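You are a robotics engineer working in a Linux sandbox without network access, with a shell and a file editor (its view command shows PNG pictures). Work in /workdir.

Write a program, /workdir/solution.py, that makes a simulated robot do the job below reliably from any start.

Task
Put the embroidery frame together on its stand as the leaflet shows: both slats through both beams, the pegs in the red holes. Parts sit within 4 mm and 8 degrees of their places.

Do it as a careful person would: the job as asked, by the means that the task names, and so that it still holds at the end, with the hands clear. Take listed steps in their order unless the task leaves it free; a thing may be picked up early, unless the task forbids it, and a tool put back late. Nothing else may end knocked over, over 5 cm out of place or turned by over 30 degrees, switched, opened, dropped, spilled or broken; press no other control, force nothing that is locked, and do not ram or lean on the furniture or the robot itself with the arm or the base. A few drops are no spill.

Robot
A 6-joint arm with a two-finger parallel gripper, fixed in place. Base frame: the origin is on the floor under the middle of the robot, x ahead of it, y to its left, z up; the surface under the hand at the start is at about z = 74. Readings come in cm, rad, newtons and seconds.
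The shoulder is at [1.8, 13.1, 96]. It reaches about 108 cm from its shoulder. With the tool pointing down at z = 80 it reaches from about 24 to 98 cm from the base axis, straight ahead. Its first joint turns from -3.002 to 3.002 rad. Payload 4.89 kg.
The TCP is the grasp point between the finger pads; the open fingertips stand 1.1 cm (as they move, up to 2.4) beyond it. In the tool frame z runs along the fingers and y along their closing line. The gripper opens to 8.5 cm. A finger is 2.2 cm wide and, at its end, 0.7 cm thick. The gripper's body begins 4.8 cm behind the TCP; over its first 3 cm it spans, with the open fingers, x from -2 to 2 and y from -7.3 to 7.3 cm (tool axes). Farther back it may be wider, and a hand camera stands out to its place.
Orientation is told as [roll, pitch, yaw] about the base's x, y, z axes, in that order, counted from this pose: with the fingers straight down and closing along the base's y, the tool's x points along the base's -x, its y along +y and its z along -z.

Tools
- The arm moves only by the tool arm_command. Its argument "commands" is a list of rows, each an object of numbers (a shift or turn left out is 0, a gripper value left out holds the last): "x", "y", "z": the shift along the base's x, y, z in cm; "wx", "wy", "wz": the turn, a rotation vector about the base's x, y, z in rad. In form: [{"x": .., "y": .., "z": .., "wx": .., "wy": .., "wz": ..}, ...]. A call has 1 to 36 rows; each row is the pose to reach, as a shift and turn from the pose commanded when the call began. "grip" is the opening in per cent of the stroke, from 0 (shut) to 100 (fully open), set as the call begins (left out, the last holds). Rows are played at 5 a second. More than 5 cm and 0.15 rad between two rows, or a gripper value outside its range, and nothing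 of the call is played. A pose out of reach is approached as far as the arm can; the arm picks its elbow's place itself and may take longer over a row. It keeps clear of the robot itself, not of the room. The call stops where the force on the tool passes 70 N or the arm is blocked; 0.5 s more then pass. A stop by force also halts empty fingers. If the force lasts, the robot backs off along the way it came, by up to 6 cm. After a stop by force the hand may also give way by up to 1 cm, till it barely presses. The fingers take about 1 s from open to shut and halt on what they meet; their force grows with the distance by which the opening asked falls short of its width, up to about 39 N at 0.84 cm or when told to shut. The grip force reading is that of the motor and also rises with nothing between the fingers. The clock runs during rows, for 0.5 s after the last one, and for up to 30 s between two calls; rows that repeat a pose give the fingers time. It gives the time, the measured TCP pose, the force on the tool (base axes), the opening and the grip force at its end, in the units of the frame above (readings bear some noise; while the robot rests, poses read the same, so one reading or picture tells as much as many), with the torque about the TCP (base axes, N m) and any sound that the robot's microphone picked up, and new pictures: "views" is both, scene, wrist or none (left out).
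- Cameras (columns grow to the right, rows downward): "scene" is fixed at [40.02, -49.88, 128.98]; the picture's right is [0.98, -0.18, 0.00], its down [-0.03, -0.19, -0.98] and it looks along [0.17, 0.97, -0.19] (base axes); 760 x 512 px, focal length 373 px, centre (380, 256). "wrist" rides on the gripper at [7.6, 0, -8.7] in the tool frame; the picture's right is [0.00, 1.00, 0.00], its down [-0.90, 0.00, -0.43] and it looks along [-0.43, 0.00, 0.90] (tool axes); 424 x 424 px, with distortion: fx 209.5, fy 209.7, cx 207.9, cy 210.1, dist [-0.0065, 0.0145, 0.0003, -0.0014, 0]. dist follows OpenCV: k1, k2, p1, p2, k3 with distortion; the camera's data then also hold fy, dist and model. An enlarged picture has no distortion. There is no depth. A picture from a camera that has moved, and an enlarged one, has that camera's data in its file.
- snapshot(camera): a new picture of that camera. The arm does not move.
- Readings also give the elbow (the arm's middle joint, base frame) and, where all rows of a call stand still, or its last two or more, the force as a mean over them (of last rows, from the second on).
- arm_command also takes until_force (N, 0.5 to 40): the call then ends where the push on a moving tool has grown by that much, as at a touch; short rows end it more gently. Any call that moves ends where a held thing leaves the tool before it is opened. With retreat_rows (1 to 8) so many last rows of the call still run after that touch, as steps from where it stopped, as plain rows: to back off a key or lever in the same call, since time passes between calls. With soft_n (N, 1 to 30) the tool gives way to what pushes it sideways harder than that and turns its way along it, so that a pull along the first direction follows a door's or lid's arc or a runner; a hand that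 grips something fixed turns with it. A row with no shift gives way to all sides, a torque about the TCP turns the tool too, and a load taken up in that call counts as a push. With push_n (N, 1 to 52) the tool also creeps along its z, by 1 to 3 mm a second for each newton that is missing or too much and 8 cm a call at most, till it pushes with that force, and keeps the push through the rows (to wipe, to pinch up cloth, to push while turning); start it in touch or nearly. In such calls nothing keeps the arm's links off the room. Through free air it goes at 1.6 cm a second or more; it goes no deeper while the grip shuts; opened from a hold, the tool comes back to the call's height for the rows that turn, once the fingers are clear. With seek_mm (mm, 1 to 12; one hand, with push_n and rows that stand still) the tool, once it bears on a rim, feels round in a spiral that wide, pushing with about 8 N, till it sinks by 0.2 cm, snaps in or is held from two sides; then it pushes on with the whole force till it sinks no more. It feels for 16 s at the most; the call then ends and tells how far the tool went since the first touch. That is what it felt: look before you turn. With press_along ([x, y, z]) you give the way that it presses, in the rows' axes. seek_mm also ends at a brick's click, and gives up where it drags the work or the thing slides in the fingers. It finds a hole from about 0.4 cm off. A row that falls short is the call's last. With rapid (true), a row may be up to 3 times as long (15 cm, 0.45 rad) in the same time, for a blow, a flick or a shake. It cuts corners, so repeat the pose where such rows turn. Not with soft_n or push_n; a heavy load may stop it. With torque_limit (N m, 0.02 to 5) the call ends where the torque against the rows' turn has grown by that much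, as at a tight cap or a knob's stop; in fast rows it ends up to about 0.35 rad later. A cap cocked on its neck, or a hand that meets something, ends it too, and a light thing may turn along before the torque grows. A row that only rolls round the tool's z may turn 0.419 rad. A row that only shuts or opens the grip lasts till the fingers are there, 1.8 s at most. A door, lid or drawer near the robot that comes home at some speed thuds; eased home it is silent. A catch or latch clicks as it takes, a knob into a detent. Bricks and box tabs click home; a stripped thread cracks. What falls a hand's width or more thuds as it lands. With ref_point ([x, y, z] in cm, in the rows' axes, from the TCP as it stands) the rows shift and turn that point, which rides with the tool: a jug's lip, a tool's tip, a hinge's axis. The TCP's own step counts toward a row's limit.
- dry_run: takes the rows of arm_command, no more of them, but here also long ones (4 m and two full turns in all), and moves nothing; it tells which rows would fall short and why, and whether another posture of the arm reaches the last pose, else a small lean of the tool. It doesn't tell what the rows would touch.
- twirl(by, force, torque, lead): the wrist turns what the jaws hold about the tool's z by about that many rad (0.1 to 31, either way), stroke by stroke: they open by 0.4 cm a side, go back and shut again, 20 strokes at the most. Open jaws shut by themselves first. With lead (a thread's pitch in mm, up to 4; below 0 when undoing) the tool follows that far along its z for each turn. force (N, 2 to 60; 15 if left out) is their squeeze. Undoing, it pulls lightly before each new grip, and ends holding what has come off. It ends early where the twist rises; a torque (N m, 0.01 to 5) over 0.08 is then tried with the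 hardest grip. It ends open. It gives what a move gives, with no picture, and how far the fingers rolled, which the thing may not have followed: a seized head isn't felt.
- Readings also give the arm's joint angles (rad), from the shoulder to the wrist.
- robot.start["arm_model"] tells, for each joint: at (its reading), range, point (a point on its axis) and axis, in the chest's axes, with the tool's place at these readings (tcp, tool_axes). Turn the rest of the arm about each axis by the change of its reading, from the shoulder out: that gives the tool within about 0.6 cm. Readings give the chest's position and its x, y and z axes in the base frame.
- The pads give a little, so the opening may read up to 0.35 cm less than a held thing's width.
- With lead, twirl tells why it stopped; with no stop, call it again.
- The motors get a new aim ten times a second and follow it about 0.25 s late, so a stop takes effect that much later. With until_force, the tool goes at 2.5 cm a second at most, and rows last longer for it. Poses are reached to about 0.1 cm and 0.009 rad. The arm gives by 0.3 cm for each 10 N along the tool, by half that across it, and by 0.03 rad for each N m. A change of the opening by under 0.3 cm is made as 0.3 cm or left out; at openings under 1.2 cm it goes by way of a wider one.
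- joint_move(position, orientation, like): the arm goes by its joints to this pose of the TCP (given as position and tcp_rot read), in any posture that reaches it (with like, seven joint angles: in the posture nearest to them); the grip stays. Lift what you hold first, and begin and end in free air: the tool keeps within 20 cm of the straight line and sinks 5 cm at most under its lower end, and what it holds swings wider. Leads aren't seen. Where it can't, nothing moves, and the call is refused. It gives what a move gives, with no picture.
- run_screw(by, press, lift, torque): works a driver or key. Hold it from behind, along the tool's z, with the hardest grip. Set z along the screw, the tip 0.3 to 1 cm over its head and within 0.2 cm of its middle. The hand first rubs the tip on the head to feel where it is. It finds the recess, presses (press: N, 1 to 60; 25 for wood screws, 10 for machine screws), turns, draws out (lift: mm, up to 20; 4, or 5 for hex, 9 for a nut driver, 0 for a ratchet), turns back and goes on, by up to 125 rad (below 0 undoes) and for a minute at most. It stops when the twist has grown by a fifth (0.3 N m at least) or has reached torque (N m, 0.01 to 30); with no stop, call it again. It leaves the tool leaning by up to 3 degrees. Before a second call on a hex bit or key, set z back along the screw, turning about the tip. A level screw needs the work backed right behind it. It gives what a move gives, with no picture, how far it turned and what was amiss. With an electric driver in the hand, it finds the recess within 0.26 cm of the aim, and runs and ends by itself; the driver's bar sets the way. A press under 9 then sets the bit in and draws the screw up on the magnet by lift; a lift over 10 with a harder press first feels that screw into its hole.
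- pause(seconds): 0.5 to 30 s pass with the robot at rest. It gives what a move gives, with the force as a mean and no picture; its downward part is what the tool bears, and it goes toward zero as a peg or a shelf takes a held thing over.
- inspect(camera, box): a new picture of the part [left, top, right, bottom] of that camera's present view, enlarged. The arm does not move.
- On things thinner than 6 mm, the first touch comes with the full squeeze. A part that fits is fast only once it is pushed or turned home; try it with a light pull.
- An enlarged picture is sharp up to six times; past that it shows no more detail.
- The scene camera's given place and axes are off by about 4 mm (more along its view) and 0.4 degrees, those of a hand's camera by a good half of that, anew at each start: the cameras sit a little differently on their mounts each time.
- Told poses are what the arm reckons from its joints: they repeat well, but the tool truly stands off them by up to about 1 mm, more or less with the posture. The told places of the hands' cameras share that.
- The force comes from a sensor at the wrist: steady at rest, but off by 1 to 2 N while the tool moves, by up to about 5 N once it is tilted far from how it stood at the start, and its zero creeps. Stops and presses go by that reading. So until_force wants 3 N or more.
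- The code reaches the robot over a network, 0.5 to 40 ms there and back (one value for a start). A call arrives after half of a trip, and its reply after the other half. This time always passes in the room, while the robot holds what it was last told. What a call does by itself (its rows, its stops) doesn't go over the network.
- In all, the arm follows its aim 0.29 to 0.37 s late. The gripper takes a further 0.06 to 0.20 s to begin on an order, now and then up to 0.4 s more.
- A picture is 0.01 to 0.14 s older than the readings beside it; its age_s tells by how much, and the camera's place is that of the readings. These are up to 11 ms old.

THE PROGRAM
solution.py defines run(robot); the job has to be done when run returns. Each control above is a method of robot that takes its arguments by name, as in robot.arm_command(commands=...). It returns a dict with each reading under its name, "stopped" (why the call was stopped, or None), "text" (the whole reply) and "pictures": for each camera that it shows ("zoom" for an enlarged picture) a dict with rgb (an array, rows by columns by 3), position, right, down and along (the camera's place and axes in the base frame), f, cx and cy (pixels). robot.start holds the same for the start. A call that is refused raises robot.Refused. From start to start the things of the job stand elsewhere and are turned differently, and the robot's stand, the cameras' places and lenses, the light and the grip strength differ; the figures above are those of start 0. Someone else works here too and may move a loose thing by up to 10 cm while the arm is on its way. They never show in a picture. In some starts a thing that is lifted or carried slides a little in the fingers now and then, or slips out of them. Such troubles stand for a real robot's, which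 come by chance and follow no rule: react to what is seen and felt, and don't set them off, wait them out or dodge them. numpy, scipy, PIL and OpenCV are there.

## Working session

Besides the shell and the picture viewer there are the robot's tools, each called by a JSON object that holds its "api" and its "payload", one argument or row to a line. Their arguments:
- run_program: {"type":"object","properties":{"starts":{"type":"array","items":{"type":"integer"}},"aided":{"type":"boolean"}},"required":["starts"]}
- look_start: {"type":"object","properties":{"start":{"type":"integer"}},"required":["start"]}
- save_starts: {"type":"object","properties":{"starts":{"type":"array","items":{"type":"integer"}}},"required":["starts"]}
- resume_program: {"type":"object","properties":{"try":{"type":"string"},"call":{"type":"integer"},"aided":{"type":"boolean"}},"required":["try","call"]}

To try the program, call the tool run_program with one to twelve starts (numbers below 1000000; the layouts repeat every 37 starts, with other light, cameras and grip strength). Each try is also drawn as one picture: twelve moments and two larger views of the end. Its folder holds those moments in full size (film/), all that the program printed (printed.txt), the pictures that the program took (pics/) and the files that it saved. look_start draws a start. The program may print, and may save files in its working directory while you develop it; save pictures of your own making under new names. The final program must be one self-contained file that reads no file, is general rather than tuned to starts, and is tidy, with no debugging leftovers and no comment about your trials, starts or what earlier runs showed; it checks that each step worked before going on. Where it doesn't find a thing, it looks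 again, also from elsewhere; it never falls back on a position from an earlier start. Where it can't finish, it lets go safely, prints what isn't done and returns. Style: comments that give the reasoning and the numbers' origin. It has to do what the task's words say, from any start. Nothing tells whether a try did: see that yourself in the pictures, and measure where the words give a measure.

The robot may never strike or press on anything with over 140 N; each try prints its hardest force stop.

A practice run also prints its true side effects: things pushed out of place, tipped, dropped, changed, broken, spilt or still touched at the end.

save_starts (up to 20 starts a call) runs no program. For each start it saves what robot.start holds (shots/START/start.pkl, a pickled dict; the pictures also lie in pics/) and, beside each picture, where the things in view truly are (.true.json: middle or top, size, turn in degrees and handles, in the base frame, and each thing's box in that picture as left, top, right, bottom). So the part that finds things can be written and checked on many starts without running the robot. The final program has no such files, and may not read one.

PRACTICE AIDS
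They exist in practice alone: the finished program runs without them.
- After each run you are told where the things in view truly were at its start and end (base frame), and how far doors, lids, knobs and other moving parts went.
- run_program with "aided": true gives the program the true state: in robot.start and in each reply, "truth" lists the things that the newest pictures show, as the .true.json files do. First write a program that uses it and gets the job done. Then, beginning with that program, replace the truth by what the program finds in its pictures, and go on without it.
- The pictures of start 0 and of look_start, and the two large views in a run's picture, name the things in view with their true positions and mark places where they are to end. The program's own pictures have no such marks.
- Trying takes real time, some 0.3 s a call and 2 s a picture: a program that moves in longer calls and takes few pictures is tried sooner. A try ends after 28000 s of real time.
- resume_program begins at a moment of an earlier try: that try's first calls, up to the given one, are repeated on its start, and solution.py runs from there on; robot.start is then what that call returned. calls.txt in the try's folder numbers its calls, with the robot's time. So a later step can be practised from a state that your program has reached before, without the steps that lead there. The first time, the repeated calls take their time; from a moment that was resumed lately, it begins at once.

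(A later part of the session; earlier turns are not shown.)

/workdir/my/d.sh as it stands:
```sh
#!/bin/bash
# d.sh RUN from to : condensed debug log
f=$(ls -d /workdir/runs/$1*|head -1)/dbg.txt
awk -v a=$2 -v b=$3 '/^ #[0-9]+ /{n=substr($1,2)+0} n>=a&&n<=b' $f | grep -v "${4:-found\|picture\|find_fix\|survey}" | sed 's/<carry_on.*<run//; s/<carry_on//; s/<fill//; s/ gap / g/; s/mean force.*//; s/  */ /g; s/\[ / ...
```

```bash
cd /workdir && my/d.sh 026_start84 360 377 "found\|picture\|find_fix\|survey\|study\|sits_in" 190 | tail -22; echo; my/d.sh 026_start91 200 310 "found\|picture\|find_fix\|survey\|study\|look<\|sits_in beam" 170 | head -120
```

```text
 #360 t805 bring<lay_by<fetch r11 [23.82, 69.21, 76.56] g1.41 F[0.1, 0.3, 1.2] row 11: TOUCH
 #361 t807 release<lay_by<fetch r2 [23.82, 69.22, 76.56] g2.44 F[-0.2, 0.0, 0.6] 
 #362 t812 rise<travel<look r20 [23.81, 69.26, 85.56] g2.44 F[0.1, 0.2, 0.3] 
 #363 t817 travel<look<scan r21 [26.16, 72.34, 89.55] g8.51 F[-0.6, 0.0, 1.3] 
 fit look_closely peg q0.96 [25.3 69.44 74.7 ] y4.92 t[0. 0] moved [0. 0 0] [0. 0 0.01]
 #365 t820 travel<look<look_closely r8 [26.94, 62.79, 88.24] g8.51 F[0.7, 1.2, 0.7] 
 #367 t822 travel<look<look_closely r10 [22.94, 73.4, 89.19] g8.51 F[-0.9, -0.3, 1.2] 
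 fit look_closely peg q0.90 [25.31 69.43 74.7 ] y4.98 t[0. 0] moved [0.01 -0.01 0 ] [0 0 0.05]
== take peg at [25.31 69.43 74.7 ] y4.98 t[0. 0] cost 1.1 along -2.0 fingers [0.77 0 -0.64] g3.0 goal [65.93 52.46 79.95] y-56.04 t[-90. 0]
 #369 t830 travel<take<advance r26 [22.28, 69.17, 85.98] g8.51 F[-0.6, -0.4, -1.1] 
 fit measure peg q1.00 [25.32 69.4 74.7 ] y5.31 t[0. 0] moved [0. -0.03 0 ] [0. 0 0.33]
 #371 t835 take<advance r20 [22.27, 69.11, 76.57] g3.04 F[-0.8, -0.6, -0.8] 
 fit measure peg q0.98 [25.3 69.36 74.7 ] y5.33 t[0 0] moved [-0.02 -0.04 0 ] [0. 0 0.02]
 #373 t836 close_on<take<advance r2 [22.28, 69.11, 76.57] g1.41 F[-0.7, -0.4, -0.6] 
 in hand off [-0.01 -0.03 0 ] [0.07 -0.1 0 ]
 #374 t842 rise<travel<set_peg r23 [22.32, 69.11, 87.05] g1.41 F[-0.7, -0.5, -1.5] 
 #375 t845 travel<set_peg<advance r25 [48.24, 62.83, 89.13] g0.00 F[0.3, 0.0, -0.2] heard: thud row 14: the held thing left the tool; the commanded pose is now the measured one
>>>> Looking again, for the peg slipped out of the fingers.

 #200 t457 bring<thread_slat<advance r12 [31.78, 69.77, 81.72] g2.59 F[-1.1, -0.6, 1.9] 
 fit measure slat q0.99 [40.86 61.11 79.6 ] y-43.88 t[0.03 0.22] moved [0 0 0.] [0.05 0.01 -0.01]
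 #202 t459 bring<enter_slot<thread_slat r2 [31.78, 69.77, 81.58] g2.59 F[-0.6, -0.6, 0.8] 
 #203 t460 bring<enter_slot<thread_slat r2 [31.82, 69.92, 81.6] g2.59 F[-0.6, -1.1, 0.8] 
 #204 t463 bring<enter_slot<thread_slat r12 [33.59, 68.19, 81.68] g2.59 F[-0.7, 0.4, 0.0] 
 fit measure slat q1.00 [42.65 59.49 79.63] y-43.97 t[0.35 -0.05] moved [0 0 0] [0.25 0.03 0.01]
 #206 t469 bring<enter_slot<thread_slat r30 [43.92, 58.16, 81.65] g2.59 F[-0.2, -0.2, 0.8] 
 #207 t470 bring<enter_slot<thread_slat r2 [44.0, 58.09, 81.59] g2.59 F[-0.7, 0.1, 2.8] 
 #208 t472 bring<enter_slot<thread_slat r12 [44.83, 57.33, 81.54] g2.59 F[-1.2, 0.1, 0.2] row 8: TOUCH
 fit measure slat q1.00 [53.78 48.7 79.6 ] y-44.10 t[1.97 0.06] moved [-0.13 -0.01 0.14] [0.1 -1.73 -0.02]
 #210 t474 enter_slot<thread_slat<advance r4 [43.96, 58.15, 81.48] g2.59 F[0.0, -0.2, 0.7] 
 #211 t475 bring<enter_slot<thread_slat r2 [44.02, 58.09, 81.65] g2.59 F[0.3, -1.0, -0.1] 
 #212 t476 bring<enter_slot<thread_slat r2 [44.08, 58.02, 81.65] g2.59 F[0.0, -0.7, -0.1] 
 #213 t478 bring<enter_slot<thread_slat r12 [44.85, 57.26, 81.58] g2.59 F[-0.9, -0.3, 0.1] row 7: TOUCH
 fit measure slat q1.00 [53.8 48.67 79.58] y-43.96 t[1.71 0.28] moved [0 0.01 0.05] [0.22 -0.26 0.03]
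 #215 t480 enter_slot<thread_slat<advance r4 [43.99, 58.15, 81.61] g2.59 F[-0.2, -1.1, -0.1] 
 #216 t481 bring<enter_slot<thread_slat r3 [44.1, 58.03, 82.09] g2.59 F[-0.4, -0.5, 0.4] 
 #217 t482 bring<enter_slot<thread_slat r2 [44.23, 58.03, 82.09] g2.59 F[-0.3, -0.5, 0.2] 
 #218 t484 bring<enter_slot<thread_slat r12 [45.01, 57.24, 82.07] g2.59 F[-0.4, 0.2, 0.9] row 8: TOUCH
 fit measure slat q1.00 [53.88 48.69 79.54] y-43.98 t[-0.75 -0.26] moved [0 0 -0.01] [-0.04 0.04 0 ]
 #220 t486 enter_slot<thread_slat<advance r4 [44.11, 58.14, 82.08] g2.59 F[0.3, -1.2, 1.5] 
 #221 t487 bring<enter_slot<thread_slat r2 [43.9, 57.88, 81.86] g2.59 F[0.2, 0.7, -0.1] 
 #222 t488 bring<enter_slot<thread_slat r2 [43.98, 57.79, 81.84] g2.59 F[-0.5, 1.1, -0.1] 
 #223 t491 bring<enter_slot<thread_slat r12 [45.81, 56.14, 81.85] g2.59 F[-1.1, 0.0, 0.7] 
 fit measure slat q1.00 [54.83 47.69 79.57] y-43.21 t[0.37 -0.16] moved [0 -0.04 0 ] [-0.18 0.03 -0.16]
 #225 t494 bring<thread_slat<advance r14 [50.49, 51.81, 81.87] g2.59 F[-0.9, -0.1, 1.0] 
 fit measure slat q0.94 [59.44 43.3 79.56] y-43.68 t[0.27 -0.32] moved [0 -0.01 0.03] [-0.28 -0.13 -0.07]
 #227 t496 bring<thread_slat<advance r2 [50.48, 51.82, 81.87] g2.59 F[-0.9, 0.1, 1.0] 
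 #228 t497 release<advance r2 [50.48, 51.81, 81.87] g3.60 F[-0.8, 0.0, 1.0] 
 #229 t499 rise<travel<look r9 [50.5, 51.83, 85.65] g3.60 F[-0.8, -0.8, 0.8] 
 fit check_frame stand q0.60 [53.88 37.38 74. ] y45.64 t[0 0] moved [-0.03 -0.13 0 ] [0. 0 -0.19]
 fit check_frame stand q0.79 [53.85 37.43 74. ] y45.66 t[0 0] moved [0.01 0.06 0 ] [0. 0 0.02]
 fit sits_in slat q0.94 [48.33 31.59 79.44] y136.25 t[0.32 0.92] moved [-0.08 -0.06 -0.11] [0.92 -0.32 -0.13]
 fit sits_in slat q0.91 [48.36 31.62 79.55] y136.39 t[0. 0] moved [-0.01 -0.04 0 ] [0 0 0]
 fit sits_in slat q0.99 [59.33 43.32 79.5 ] y136.36 t[0.23 -0.99] moved [0.29 0.05 -0.05] [-0.99 -0.23 -0.04]
 fit sits_in slat q0.98 [59.33 43.31 79.55] y136.36 t[0. 0] moved [-0.01 0.01 0 ] [0 0 -0.03]
 fit check_frame stand q0.83 [53.86 37.4 74. ] y45.68 t[0 0] moved [-0.01 -0.03 0 ] [0. 0 0.01]
 fit sits_in slat q0.95 [48.33 31.6 79.46] y136.29 t[0.18 0.76] moved [-0.07 -0.07 -0.09] [0.76 -0.18 -0.08]
 fit sits_in slat q0.93 [48.34 31.62 79.55] y136.34 t[0. 0] moved [0.01 -0.02 0 ] [0 0 -0.03]
 fit sits_in slat q0.98 [59.32 43.33 79.47] y136.38 t[0.05 -0.8 ] moved [0.3 0.05 -0.08] [-0.8 -0.05 0 ]
 fit sits_in slat q0.98 [59.31 43.32 79.55] y136.41 t[0. 0] moved [-0.01 0.02 0 ] [0. 0 0.04]
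>>>> Looking again, for a slat does not sit in its place.
 fit check_frame stand q0.77 [53.85 37.42 74. ] y45.56 t[0. 0] moved [0.03 0.07 0 ] [0. 0 -0.2]
 fit check_frame stand q0.83 [53.87 37.44 74. ] y45.58 t[0 0] moved [0.02 0 0 ] [0. 0 0.01]
 fit sits_in slat q0.94 [48.3 31.6 79.38] y136.14 t[0.57 0.84] moved [-0.11 -0.04 -0.17] [0.84 -0.57 0.57]
 fit sits_in slat q0.91 [48.36 31.64 79.55] y136.39 t[0. 0] moved [-0.01 -0.07 0 ] [0 0 0.81]
 fit sits_in slat q0.99 [59.35 43.34 79.45] y136.36 t[0.46 -0.94] moved [0.22 0.05 -0.1 ] [-0.94 -0.46 0.78]
 fit sits_in slat q0.98 [59.35 43.32 79.55] y136.35 t[0. 0] moved [-0.01 0.01 0 ] [0. 0 0.77]
 fit sits_in peg q0.17 [52.82 27.54 79.77] y-131.94 t[-89.64 0.36] moved [0.18 -0.11 0.14] [0.01 0.01 0.36]
 fit sits_in peg q0.00 [43.87 35.92 79.95] y128.14 t[-90. 0] moved [0. 0 0.] [0. 0 0]
 fit sits_in peg q0.00 [63.84 39.04 79.95] y137.24 t[-90. 0] moved [0. 0 0.] [0. 0 0]
 fit sits_in peg q0.00 [54.86 47.6 79.95] y137.24 t[-90. 0] moved [0. 0 0.] [0. 0 0.]
 fit look_closely peg q0.97 [21.76 53.12 74.7 ] y-55.21 t[0. 0] moved [0 0 0] [0. 0 0.01]
 fit look_closely peg q0.86 [21.76 53.13 74.7 ] y-55.19 t[0. 0] moved [-0.01 0.01 0 ] [0. 0 0.02]
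== take peg at [21.76 53.13 74.7 ] y-55.19 t[0. 0] cost 1.1 along -2.0 fingers [0.77 0 -0.64] g3.0 goal [52.85 27.36 79.95] y128.14 t[-90. 0]
 #258 t566 travel<take<advance r17 [20.07, 55.65, 86.02] g8.53 F[-1.4, -2.0, 0.9] 
 fit measure peg q1.00 [21.68 53.14 74.7 ] y-54.84 t[0. 0] moved [-0.05 -0.07 0 ] [0. 0 0.35]
 #260 t571 take<advance r20 [19.96, 55.57, 76.57] g3.02 F[-1.2, -2.5, 1.9] 
 fit measure peg q0.93 [21.7 53.13 74.7 ] y-55.15 t[0. 0] moved [0.01 0.01 0 ] [0 0 -0.31]
 #262 t572 close_on<take<advance r2 [19.91, 55.66, 76.59] g1.40 F[-1.0, -3.1, 2.4] 
 in hand off [0.06 0.01 -0.02] [0.11 -0.09 -0.32]
 #263 t578 rise<travel<set_peg r23 [19.93, 55.58, 87.04] g1.40 F[-1.2, -1.9, 0.0] 
 #264 t585 travel<set_peg<advance r32 [51.52, 28.72, 89.16] g1.40 F[-1.2, -0.6, 1.6] 
 #265 t587 bring<set_peg<advance r9 [51.48, 28.7, 85.55] g1.40 F[-1.0, -1.1, 1.6] 
 fit measure peg q1.00 [52.83 27.38 82.45] y-130.15 t[-89.76 0.23] moved [0. 0.01 0 ] [0. 0 0.25]
 #267 t588 bring<set_peg<advance r2 [51.45, 28.71, 85.15] g1.40 F[-1.2, -0.8, 1.5] 
 #268 t590 bring<set_peg<advance r26 [51.49, 28.72, 84.62] g1.40 F[-1.2, -1.6, 2.5] row 9: TOUCH
 #269 t592 set_peg<advance r3 [51.4, 28.8, 84.61] g1.40 F[-0.8, -1.8, 2.2] 
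 #270 t593 set_peg<advance r17 [51.4, 28.82, 84.61] g1.40 F[-0.9, -1.1, 2.4] row 4: TOUCH
 #271 t594 set_peg<advance r3 [51.34, 28.9, 84.61] g1.40 F[-0.7, -2.4, 2.1] 
 #272 t596 set_peg<advance r17 [51.33, 28.91, 84.61] g1.40 F[-1.0, -2.1, 2.6] row 4: TOUCH
 #273 t597 set_peg<advance r3 [51.25, 28.98, 84.6] g1.40 F[-0.6, -1.2, 1.7] 
 #274 t598 set_peg<advance r17 [51.23, 28.99, 84.6] g1.40 F[-0.7, -1.0, 1.7] row 4: TOUCH
 fit pin_to_hole slat q1.00 [48.1 31.68 79.55] y136.39 t[0. 0] moved [0.22 0.15 0 ] [0 0 0]
 #276 t600 set_peg<advance r3 [51.31, 28.92, 85.54] g1.40 F[-0.8, -1.2, 0.8] 
 fit measure peg q1.00 [52.68 27.61 82.44] y-4.80 t[-89.84 -0.1 ] moved [0. 0 0] [0. 0 0.15]
 #278 t601 bring<set_peg<advance r3 [51.32, 28.54, 85.13] g1.40 F[-1.3, -0.4, 1.6] 
 #279 t606 bring<set_peg<advance r26 [51.32, 28.6, 83.0] g1.40 F[-0.9, -0.2, 2.4] row 23: TOUCH
 #280 t607 release<advance r2 [51.32, 28.6, 83.0] g2.45 F[-0.9, -0.6, 1.2] 
 #281 t610 rise<travel<look r8 [51.27, 28.61, 85.97] g2.45 F[-0.9, -1.8, 0.6] 
 fit check_frame stand q0.72 [53.86 37.42 74. ] y45.60 t[0 0] moved [-0.02 -0.01 0 ] [0. 0 0.02]
 fit check_frame stand q0.80 [53.88 37.45 74. ] y45.61 t[0 0] moved [0.03 0.01 0 ] [0 0 0.01]
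 fit sits_in slat q0.87 [48.31 31.59 79.31] y136.18 t[0.49 1.14] moved [-0.08 -0.01 -0.24] [1.14 -0.5 -0.21]
 fit sits_in slat q0.89 [48.4 31.62 79.55] y136.39 t[0 0] moved [-0.03 -0.08 0 ] [0 0 0]
 fit sits_in slat q1.00 [59.35 43.36 79.43] y136.36 t[0.41 -0.2 ] moved [0.3 0.05 -0.12] [-0.2 -0.41 -0.04]
 fit sits_in slat q0.99 [59.36 43.34 79.55] y136.35 t[0. 0] moved [-0.02 0.01 0 ] [0. 0 -0.04]
 fit check_frame stand q0.83 [53.87 37.41 74. ] y45.66 t[0 0] moved [-0.03 -0.02 0 ] [0. 0 0.05]
 fit sits_in slat q0.92 [48.35 31.6 79.41] y136.27 t[0.26 0.33] moved [-0.1 -0.06 -0.14] [0.33 -0.26 -0.13]
 fit sits_in slat q0.94 [48.36 31.62 79.55] y136.34 t[0 0] moved [0. -0.02 0 ] [0 0 -0.06]
 fit sits_in slat q0.99 [59.35 43.36 79.42] y136.38 t[0.07 -0.37] moved [0.3 0.04 -0.13] [-0.37 -0.07 -0.03]
 fit sits_in slat q0.98 [59.33 43.33 79.55] y136.47 t[0. 0] moved [0 0.03 0 ] [0. 0 0.07]
>>>> Looking again, for a slat does not sit in its place.
 fit check_frame stand q0.79 [53.87 37.44 74. ] y45.54 t[0 0] moved [0.01 0.04 0 ] [0. 0 -0.1]
 fit check_frame stand q0.88 [53.87 37.45 74. ] y45.57 t[0 0] moved [0.01 0.01 0 ] [0. 0 0.03]
 fit sits_in slat q0.93 [48.34 31.61 79.4 ] y136.22 t[0.28 0.8 ] moved [-0.14 -0.05 -0.15] [0.8 -0.28 0.65]
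 fit sits_in slat q0.91 [48.39 31.63 79.55] y136.36 t[0 0] moved [-0.02 -0.06 0 ] [0 0 0.79]
 fit sits_in slat q0.99 [59.35 43.34 79.51] y136.29 t[0.1 -1.65] moved [0.21 0.05 -0.04] [-1.64 -0.11 0.73]
 fit sits_in slat q0.99 [59.34 43.33 79.55] y136.29 t[0 0] moved [-0.01 0.01 0 ] [0 0 0.73]
 fit check_frame stand q0.83 [53.87 37.43 74. ] y45.62 t[0 0] moved [-0.01 -0.02 0 ] [0. 0 0.06]
 fit sits_in slat q0.94 [48.35 31.62 79.45] y136.31 t[0.04 0.58] moved [-0.09 -0.07 -0.1 ] [0.58 -0.04 -0.03]
 fit sits_in slat q0.93 [48.36 31.64 79.55] y136.36 t[0 0] moved [0. -0.02 0 ] [0 0 0.02]
 fit sits_in slat q0.98 [59.33 43.36 79.47] y136.31 t[-0.06 -1.31] moved [0.3 0.05 -0.08] [-1.31 0.06 -0.03]
 fit sits_in slat q0.98 [59.32 43.34 79.55] y136.35 t[0 0] moved [-0.01 0.02 0 ] [0 0 0.01]
>>>> Looking again, for a slat does not sit in its place.
```

View /workdir/runs/026_start84/film.png

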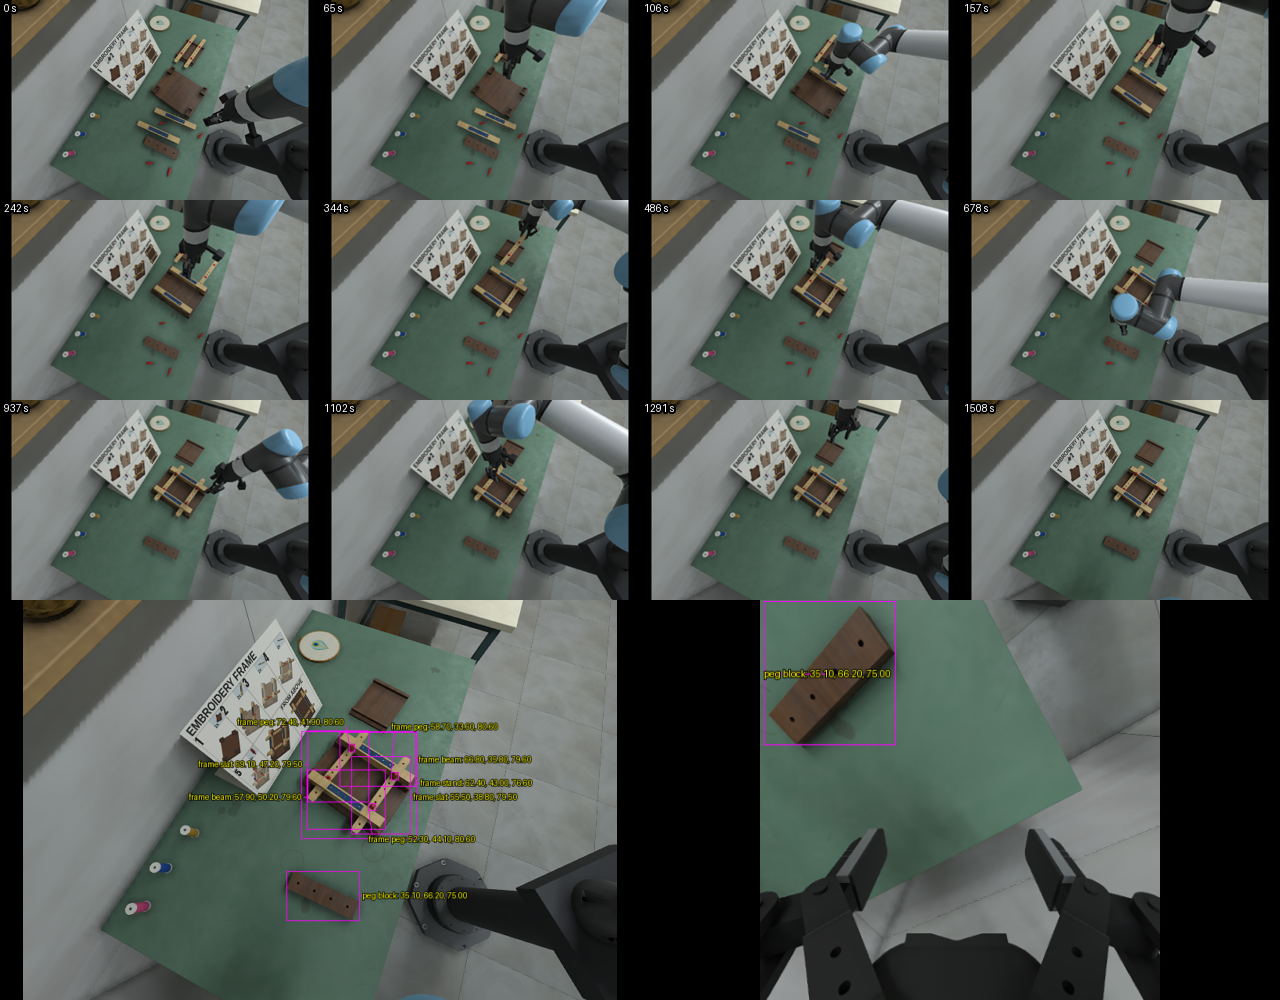

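```bash
cd /workdir && my/d.sh 026_start96 108 216 "found\|picture\|find_fix\|survey\|study\|look<" 170 | head -130
```

```text
 fit measure slat q0.99 [63.79 24.72 85.35] y137.24 t[-0.13 0.15] moved [0. 0.01 0 ] [0.15 0.02 0.09]
 #109 t290 bring<thread_slat<advance r13 [72.78, 16.32, 81.13] g2.60 F[0.0, -0.5, -0.1] 
 fit measure slat q0.98 [63.7 24.71 79.57] y137.28 t[-0.12 0.14] moved [0. 0 0.] [-0.02 -0.01 0.03]
 #111 t291 bring<enter_slot<thread_slat r2 [72.82, 16.29, 81.02] g2.60 F[0.2, -0.3, -0.4] 
 #112 t292 bring<enter_slot<thread_slat r2 [72.76, 16.24, 81.09] g2.60 F[0.0, 0.0, -0.1] 
 #113 t295 bring<enter_slot<thread_slat r12 [70.92, 17.97, 81.01] g2.60 F[0.6, -0.6, -0.3] 
 fit measure slat q0.98 [61.91 26.45 79.54] y136.78 t[0.29 0.04] moved [0 0 0.] [-0.09 -0.01 0.02]
 #115 t297 bring<enter_slot<thread_slat r2 [70.58, 18.22, 81.07] g2.60 F[0.6, -0.1, -0.2] 
== GREMLIN drops slat [61.59 26.72 79.6 ] y136.66 t[0.29 0.04]
 #116 t298 bring<enter_slot<thread_slat r2 [70.58, 18.22, 81.07] g4.63 F[0.2, -0.2, 0.1] 
 #117 t300 bring<enter_slot<thread_slat r2 [70.58, 18.22, 81.08] g0.00 F[0.0, -0.4, 0.0] 
>>>> Looking again, for the slat was dropped on purpose.
 #118 t302 let_go r2 [70.58, 18.22, 81.08] g4.16 F[-0.1, -0.6, -0.1] 
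 #119 t305 rise<let_go r11 [70.59, 18.32, 85.59] g4.16 F[0.1, -0.1, 0.2] 
 fit check_frame stand q0.82 [50.58 48.14 74. ] y46.56 t[0 0] moved [-0.06 -0.01 0 ] [0 0 -0.04]
 fit check_frame stand q0.75 [50.51 48.23 74. ] y46.59 t[0 0] moved [0.01 0.11 0 ] [0 0 0.02]
 fit sits_in beam q0.91 [56.71 42.41 79.7 ] y46.50 t[0.16 0 ] moved [0.04 -0.05 0.15] [0 -0.16 -0.09]
 fit sits_in beam q0.93 [44.35 54.02 79.67] y46.60 t[0.25 -0.45] moved [-0.03 0 0.12] [-0.45 -0.25 0.01]
 fit sits_in beam q0.93 [44.31 54.04 79.55] y46.73 t[0 0] moved [-0.01 0.05 0 ] [0 0 0.14]
 fit sits_in slat q0.02 [45.17 41.9 79.62] y138.27 t[0.13 0 ] moved [-0.48 0.15 0.07] [0. -0.13 1.57]
 fit sits_in slat q0.00 [56.04 54.12 79.55] y136.71 t[0 0] moved [0 0 0.] [0 0 0]
 fit look_closely slat q0.01 [62.41 27.66 74.4 ] y-52.39 t[0 0] moved [0. 0.04 0 ] [0 0 -0.97]
 fit look_closely slat q0.00 [62.41 27.66 74.4 ] y-52.39 t[0 0] moved [0. 0 0.] [0 0 0]
 fit refit_freely slat q0.19 [62.02 26.88 74.59] y-52.41 t[1.72 -0.14] moved [0.37 -0.79 0.19] [-0.14 -1.72 -0.02]
 fit look_closely slat q0.00 [62.02 26.88 74.59] y-52.41 t[1.72 -0.14] moved [0. 0 0.] [0. 0 0]
 fit look_closely slat q0.25 [61.08 26.64 75.25] y-48.53 t[1.55 -0.44] moved [-0.36 -0.89 0.67] [-0.19 0.15 3.88]
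 fit refit_freely slat q0.98 [61.02 26.12 77.59] y-46.74 t[-8.57 0.05] moved [0.41 -0.4 2.32] [0.38 10.11 1.82]
 fit look_closely slat q0.93 [61.03 26.1 77.63] y-46.78 t[-9.04 0.02] moved [0.01 0 0.01] [0.11 -0.24 -0.04]
 fit look_closely slat q0.90 [61.02 26.1 77.62] y-46.69 t[-8.59 -0.05] moved [-0.01 -0.01 -0.02] [-0.08 -0.45 0.09]
 fit look_closely slat q0.97 [61. 26.12 77.59] y-46.86 t[-8.69 0.06] moved [-0.02 -0.01 -0.03] [0.13 0.1 -0.16]
 fit look_closely slat q0.91 [61. 26.1 77.62] y-46.76 t[-8.59 -0.31] moved [0.01 -0.01 0.04] [-0.39 -0.1 0.1 ]
 fit look_closely slat q0.99 [61.03 26.11 77.6 ] y-46.74 t[-8.71 -0.16] moved [0.02 0.03 -0.02] [0.14 0.12 0.03]
 fit look_closely slat q0.91 [61.04 26.11 77.58] y-46.73 t[-8.58 -0.41] moved [0.01 0 -0.02] [-0.25 -0.13 0 ]
 fit look_closely slat q1.00 [63.76 23.73 75.47] y-9.35 t[4.62 -1.98] moved [0. 0.01 -0.01] [0.55 0.05 0.01]
 fit look_closely slat q0.99 [63.75 23.73 75.49] y-9.36 t[4.61 -0.66] moved [-0.01 -0.01 0.03] [1.33 0.01 -0.01]
== take slat at [63.75 23.73 75.49] y170.64 t[-4.61 0.66] cost 5.0 along -12.4 fingers [0.17 0 -0.98] g4.2 goal [44.92 42.34 79.55] y-43.29 t[0. 0]
 #172 t484 travel<take<advance r12 [75.97, 21.65, 85.76] g8.48 F[0.5, 0.1, 0.5] 
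 fit measure slat q0.99 [63.76 23.71 75.5 ] y170.59 t[-4.61 0.65] moved [-0.02 0.02 0 ] [0 0 -0.06]
 #174 t488 take<advance r16 [76.0, 21.69, 78.47] g4.24 F[0.1, -0.4, 0.0] 
 fit measure slat q0.98 [63.77 23.71 75.5 ] y170.60 t[-4.61 0.65] moved [-0.01 0 0 ] [0 0 0.01]
 #176 t490 close_on<take<advance r2 [75.99, 21.69, 78.48] g2.60 F[-0.1, -0.1, 0.2] 
 in hand off [-0.05 -0.04 -0.04] [-0.03 0.11 -0.07]
 #177 t496 rise<travel<thread_slat r23 [76.09, 21.68, 89.18] g2.60 F[0.0, -0.7, -0.6] 
 #178 t501 travel<thread_slat<advance r25 [17.01, 68.71, 87.08] g2.60 F[1.2, -0.5, 0.3] 
 fit measure slat q1.00 [26.17 60.07 85.11] y-43.30 t[0.1 -0.28] moved [0.01 0.02 0.03] [-0.03 -0.24 -0.01]
 #180 t505 bring<thread_slat<advance r13 [16.96, 68.64, 81.55] g2.60 F[0.4, -0.8, 0.2] 
 fit measure slat q1.00 [26.1 59.99 79.55] y-43.44 t[-0.05 0.38] moved [0. 0.01 0.01] [0.27 -0.02 0.02]
 #182 t506 bring<enter_slot<thread_slat r2 [16.96, 68.7, 81.46] g2.60 F[0.8, -0.6, 0.4] 
 #183 t507 bring<enter_slot<thread_slat r2 [16.96, 68.7, 81.46] g2.60 F[0.2, -0.4, 0.0] 
 #184 t510 bring<enter_slot<thread_slat r12 [18.85, 66.96, 81.45] g2.60 F[0.7, -0.5, 0.2] 
 fit measure slat q1.00 [28.02 58.32 79.53] y-43.29 t[0.34 0.05] moved [0 0 0] [0.12 0.02 0 ]
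 #186 t516 bring<enter_slot<thread_slat r30 [26.73, 59.42, 81.55] g2.60 F[1.4, -1.4, 0.8] row 25: TOUCH
 #187 t517 bring<enter_slot<thread_slat r8 [27.21, 58.95, 81.57] g2.60 F[1.4, -1.3, 0.2] row 4: TOUCH
>>>> Looking again, for the slat does not go into its slot.
 #188 t524 bring<let_go r30 [16.91, 68.7, 81.34] g2.60 F[0.9, -1.3, -0.2] 
 #189 t527 rise<let_go r13 [16.92, 68.72, 86.99] g2.60 F[0.3, -1.1, -0.4] 
 #190 t530 travel<lay_by<let_go r9 [41.35, 56.93, 86.98] g2.60 F[0.1, -0.6, 0.0] 
 #191 t532 bring<lay_by<let_go r7 [41.35, 56.95, 84.17] g2.60 F[0.3, -0.4, 0.2] 
 #192 t534 bring<lay_by<let_go r11 [41.35, 56.97, 83.57] g2.60 F[0.6, -0.5, 1.5] row 9: TOUCH
 #193 t536 release<lay_by<let_go r2 [41.36, 56.97, 83.57] g3.60 F[0.8, -0.9, 0.3] 
 #194 t537 let_go r2 [41.36, 56.97, 83.57] g3.60 F[0.5, -0.2, 0.5] 
 #195 t538 rise<let_go r6 [41.35, 56.96, 85.75] g3.60 F[0.1, -0.7, 0.1] 
 fit check_frame stand q0.89 [50.9 47.81 74. ] y47.76 t[0 0] moved [-0.01 0.02 0 ] [0 0 0.03]
 fit check_frame stand q0.74 [50.91 47.85 74. ] y47.78 t[0 0] moved [0.04 0.02 0 ] [0. 0 0.02]
 fit sits_in beam q0.03 [57.35 42.28 79.53] y47.43 t[1.75 0.06] moved [0.21 -0.07 -0.02] [0.05 -1.75 -0.35]
 fit sits_in beam q0.83 [44.59 53.6 79.66] y47.72 t[0.34 -0.36] moved [0.01 0.09 0.11] [-0.36 -0.34 -0.06]
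 fit sits_in beam q0.84 [44.55 53.63 79.55] y47.86 t[0 0] moved [0. 0.05 0 ] [0 0 0.08]
 fit check_frame stand q0.67 [50.86 47.83 74. ] y47.92 t[0 0] moved [-0.04 0.02 0 ] [0. 0 0.14]
 fit sits_in beam q0.04 [58.14 42.7 78.96] y45.71 t[-5.37 -0.4 ] moved [1.07 -0.39 -0.59] [-0.3 5.37 -2.19]
 fit sits_in beam q0.82 [44.56 53.61 79.61] y47.84 t[0.07 0.04] moved [0.07 0.1 0.06] [0.04 -0.08 -0.08]
 fit sits_in beam q0.85 [44.55 53.61 79.55] y47.84 t[0 0] moved [0 0 0.] [0. 0 -0.08]
>>>> Looking again, for a beam does not sit in its place.
```

View /workdir/runs/026_start96/film.png

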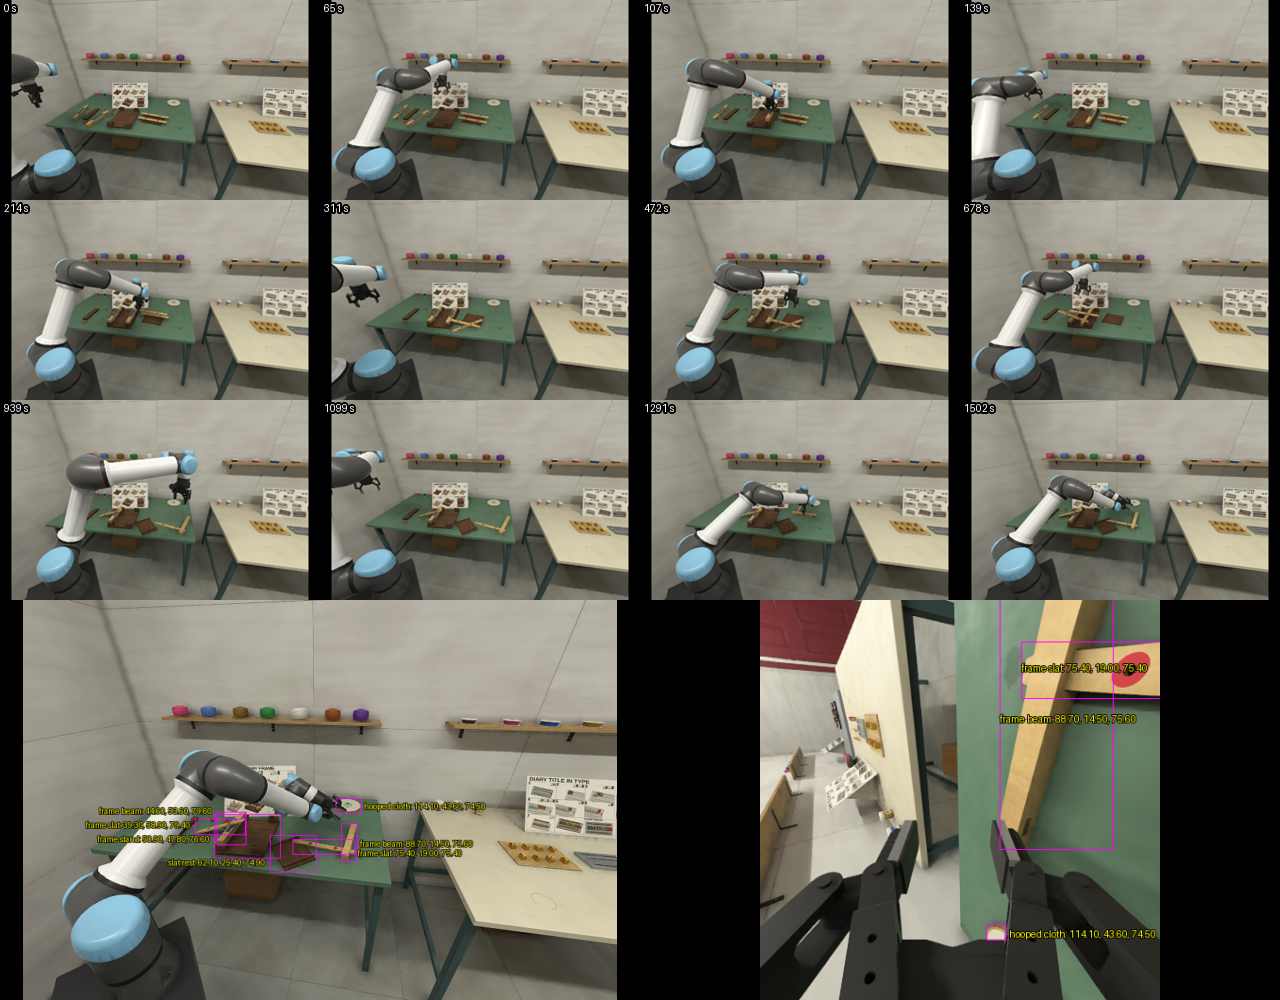

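```bash
cd /workdir && my/d.sh 026_start96 330 338 "found\|picture\|find_fix\|survey\|study\|sits_in" 330 | tail -8; my/d.sh 026_start96 376 380 "found\|picture\|find_fix\|survey\|study\|sits_in" 330 | tail -5; echo; my/d.sh 026_start87 44 57 "picture\|find_fix\|survey\|study\|sits_in" 220 | tail -16; echo; my/d.sh 026_start90 44 57 "picture\|find_fix\|survey\|study\|sits_in" 220 | tail -16; echo;  my/d.sh 026_start93 88 97 "picture\|find_fix\|survey\|study" 220 | tail -22
```

```text
 #331 t822 travel<look<look_closely r13 [90.61, 16.47, 90.49] g8.53 F[1.4, -2.0, 1.9] 
 fit look_closely toppled beam q0.45 [95.67 5.86 75.65] y25.68 t[0 -1.81] moved [-0.7 0.05 0.22] [-0.86 -0.1 0.04]
 fit refit_freely toppled beam q0.42 [95.78 5.91 75.65] y25.66 t[-0.02 -1.82] moved [0.13 0 0 ] [-0.01 0.02 -0.01]
 #333 t826 travel<look<scan r16 [92.54, 8.63, 94.32] g8.53 F[1.1, -1.3, 1.0] 
 fit look_closely toppled beam q0.51 [95.7 5.78 75.4 ] y25.72 t[0.17 -2.79] moved [0 -0.08 -0.25] [-0.97 -0.17 0.03]
 #335 t829 travel<look<look_closely r10 [83.72, 0.22, 89.27] g8.53 F[1.2, -1.3, -1.4] 
 #337 t834 travel<look<look_closely r21 [89.05, 16.74, 88.67] g8.53 F[1.7, -3.5, 2.2] out of reach, approached as far as the arm can: row 19 (row 19: the arm would meet the robot's body; short by 0.4 cm and 0.035 rad)
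>>>> Looking again, for the arm was stopped on its way.
 fit look_closely toppled beam q0.41 [97.04 6.48 75.5 ] y25.61 t[0 0] moved [0 0.04 0 ] [0 0 0]
 #377 t912 travel<look<look_closely r10 [84.98, 0.91, 89.27] g8.53 F[1.5, -1.1, -1.7] 
 #379 t917 travel<look<look_closely r21 [90.37, 17.44, 88.68] g8.53 F[2.0, -2.9, 2.3] out of reach, approached as far as the arm can: row 19 (row 19: the arm would meet the robot's body; short by 0.4 cm and 0.035 rad)
>>>> Looking again, for the arm was stopped on its way.

 fit check_frame stand q0.91 [61.69 46.77 74. ] y44.95 t[0. 0] moved [0 -0.02 0 ] [0 0 0.12]
 #45 t118 travel<look<check_frame r15 [67.25, 43.28, 102.19] g8.52 F[-0.5, 0.1, -0.8] 
 fit check_frame stand q0.89 [61.69 46.81 74. ] y44.97 t[0. 0] moved [0.02 0.03 0 ] [0. 0 0.02]
 #47 t123 travel<look<scan r18 [42.91, 69.68, 94.1] g8.52 F[0.3, -0.5, -0.8] 
 found beam [44.96 73.57 75.55] y44.89 t[0 0] q0.89; peg [51.98 58.95 74.7 ] y-166.41 t[0. 0] q0.89; peg [57.07 76.33 74.7 ] y91.52 t[0 0] q0.96; peg [48.46 87.16 74.7 ] y-6.41 t[0 0] q1.00 | loose sspbppp
 fit look_closely beam q0.89 [44.96 73.57 75.55] y44.89 t[0 0] moved [0. 0 0] [0. 0 0.]
 #49 t126 travel<look<look_closely r10 [52.71, 64.75, 90.64] g8.52 F[-1.2, 1.3, -1.1] 
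 #51 t130 travel<look<look_closely r16 [33.29, 74.17, 90.83] g8.52 F[0.7, -1.0, -0.7] 
 fit look_closely beam q0.87 [45. 73.57 75.55] y44.96 t[0 0] moved [0.03 -0.02 0 ] [0 0 0.07]
== take beam at [45. 73.57 75.55] y-135.04 t[0. 0] cost 0.0 along 0.0 fingers [0. 0 -1.] g4.6 goal [55.71 52.79 79.55] y-135.03 t[0 0]
 #53 t133 travel<take<advance r10 [44.95, 73.58, 85.56] g8.52 F[-0.1, 0.5, -0.8] 
 fit measure beam q0.97 [45.05 73.57 75.55] y-135.18 t[0. 0] moved [-0.04 0.04 0 ] [0. 0 -0.15]
 #55 t137 take<advance r17 [45.03, 73.61, 79.35] g4.60 F[-0.1, 0.3, 0.9] row 15: TOUCH
 #56 t138 take<advance r5 [45.02, 73.61, 79.35] g4.60 F[0.2, -0.2, 0.5] row 2: TOUCH
>>>> Looking again, for the fingers met something above the beam.
 #57 t139 let_go r2 [45.02, 73.61, 79.36] g4.60 F[0.1, 0.0, 0.5] 

 found beam [53.32 67.91 75.55] y41.05 t[0 0] q0.82; peg [43.79 50.07 74.7 ] y-119.56 t[0 0] q0.85; peg [24.66 73.24 74.7 ] y-166.60 t[0. 0] q0.79; peg [30.4 85.38 74.7 ] y127.37 t[0 0] q0.69; peg [40.17 85.72 74.7 ] y31
 found | loose sbpssbppp
 #47 t114 travel<look<check_frame r14 [61.67, 46.81, 103.01] g8.52 F[0.5, 0.1, -0.4] 
 fit check_frame stand q0.98 [63.19 48.03 74. ] y45.25 t[0. 0] moved [0.01 -0.02 0 ] [0 0 -0.01]
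 #49 t118 travel<look<check_frame r15 [68.8, 44.57, 102.16] g8.52 F[-0.4, 0.3, -1.2] 
 fit check_frame stand q0.91 [63.16 48.05 74. ] y45.26 t[0. 0] moved [0 0.03 0 ] [0. 0 0.01]
 #51 t123 travel<look<scan r18 [46.7, 71.52, 94.13] g8.52 F[0.1, 0.1, -0.2] 
 found beam [53.21 68.04 75.55] y41.22 t[0 0] q0.89; beam [48.94 75.45 75.55] y55.95 t[0 0] q0.97; peg [30.14 85.48 74.7 ] y129.21 t[0 0] q1.00; peg [39.67 85.67 74.7 ] y34.18 t[0. 0] q0.87 | loose sssppbbpp
 fit look_closely beam q0.97 [48.94 75.45 75.55] y55.95 t[0 0] moved [0 0 0.] [0. 0 0]
== take beam at [48.94 75.45 75.55] y-124.05 t[0. 0] cost 0.0 along 0.0 fingers [0. 0 -1.] g4.6 goal [69.16 42.11 79.55] y45.26 t[0. 0]
 #53 t125 travel<take<advance r4 [48.96, 75.46, 85.51] g8.52 F[0.2, -0.1, 0.4] 
 fit measure beam q0.99 [48.99 75.45 75.55] y-124.06 t[0. 0] moved [-0.03 0.04 0 ] [0 0 -0.01]
 #55 t129 take<advance r17 [48.95, 75.44, 79.31] g4.63 F[0.4, 0.8, 0.4] row 15: TOUCH
 #56 t130 take<advance r5 [48.94, 75.43, 79.31] g4.63 F[0.5, -0.2, -0.2] row 3: TOUCH
>>>> Looking again, for the fingers met something above the beam.
 #57 t131 let_go r2 [48.95, 75.43, 79.32] g4.63 F[0.3, -0.2, -0.4] 

 fit check_frame stand q0.88 [60.61 50.32 74. ] y44.16 t[0. 0] moved [0 0.06 0 ] [0 0 -0.04]
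 #89 t193 travel<look<check_frame r15 [66.24, 46.36, 102.08] g8.51 F[-0.8, 0.5, -0.3] 
 fit check_frame stand q0.90 [60.58 50.37 74. ] y44.20 t[0. 0] moved [0.01 0.05 0 ] [0. 0 0.04]
 fit sits_in beam q0.92 [66.64 44.29 79.68] y44.20 t[0.04 -0.22] moved [0.1 -0.13 0.13] [-0.22 -0.04 0.01]
 fit sits_in beam q0.95 [66.63 44.28 79.55] y44.22 t[0. 0] moved [0 0 0] [0 0 0.02]
 fit sits_in beam q0.03 [54.82 56.28 79.5 ] y43.43 t[-0.24 -0.21] moved [0 -0.19 -0.05] [-0.21 0.24 -0.77]
 #91 t198 travel<look<scan r19 [38.03, 67.21, 94.42] g8.51 F[-0.5, 0.3, -0.3] 
 found beam [36.61 64.41 75.55] y48.52 t[0. 0] q0.99; peg [21.39 56.61 74.7 ] y-47.74 t[0. 0] q0.85; peg [45.77 79.76 74.7 ] y-73.92 t[0. 0] q0.98 | loose pppssbp
 fit look_closely beam q0.99 [36.61 64.41 75.55] y48.52 t[0. 0] moved [0. 0 0] [0. 0 0]
== take beam at [36.61 64.41 75.55] y-131.48 t[0 0] cost 0.0 along 0.0 fingers [0. 0 -1.] g4.6 goal [54.69 56.42 79.55] y-135.80 t[0 0]
 #93 t201 travel<take<advance r8 [36.54, 64.38, 85.56] g8.51 F[0.0, -0.2, 0.3] 
 fit measure beam q0.97 [36.62 64.48 75.55] y-131.57 t[0 0] moved [-0.05 -0.04 0 ] [0. 0 -0.09]
 #95 t205 take<advance r17 [36.57, 64.47, 77.62] g4.65 F[-0.5, 0.2, 0.0] 
 fit measure beam q0.00 [36.62 64.48 75.55] y-131.57 t[0 0] moved [0. 0 0.] [0. 0 0.]
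 fit measure beam q0.00 [36.62 64.48 75.55] y-131.57 t[0 0] moved [0. 0 0.] [0. 0 0.]
>>>> Looking again, for the beam is not where it was.
 #97 t206 let_go r2 [36.57, 64.46, 77.62] g4.65 F[-0.4, 0.5, 0.3] 
```

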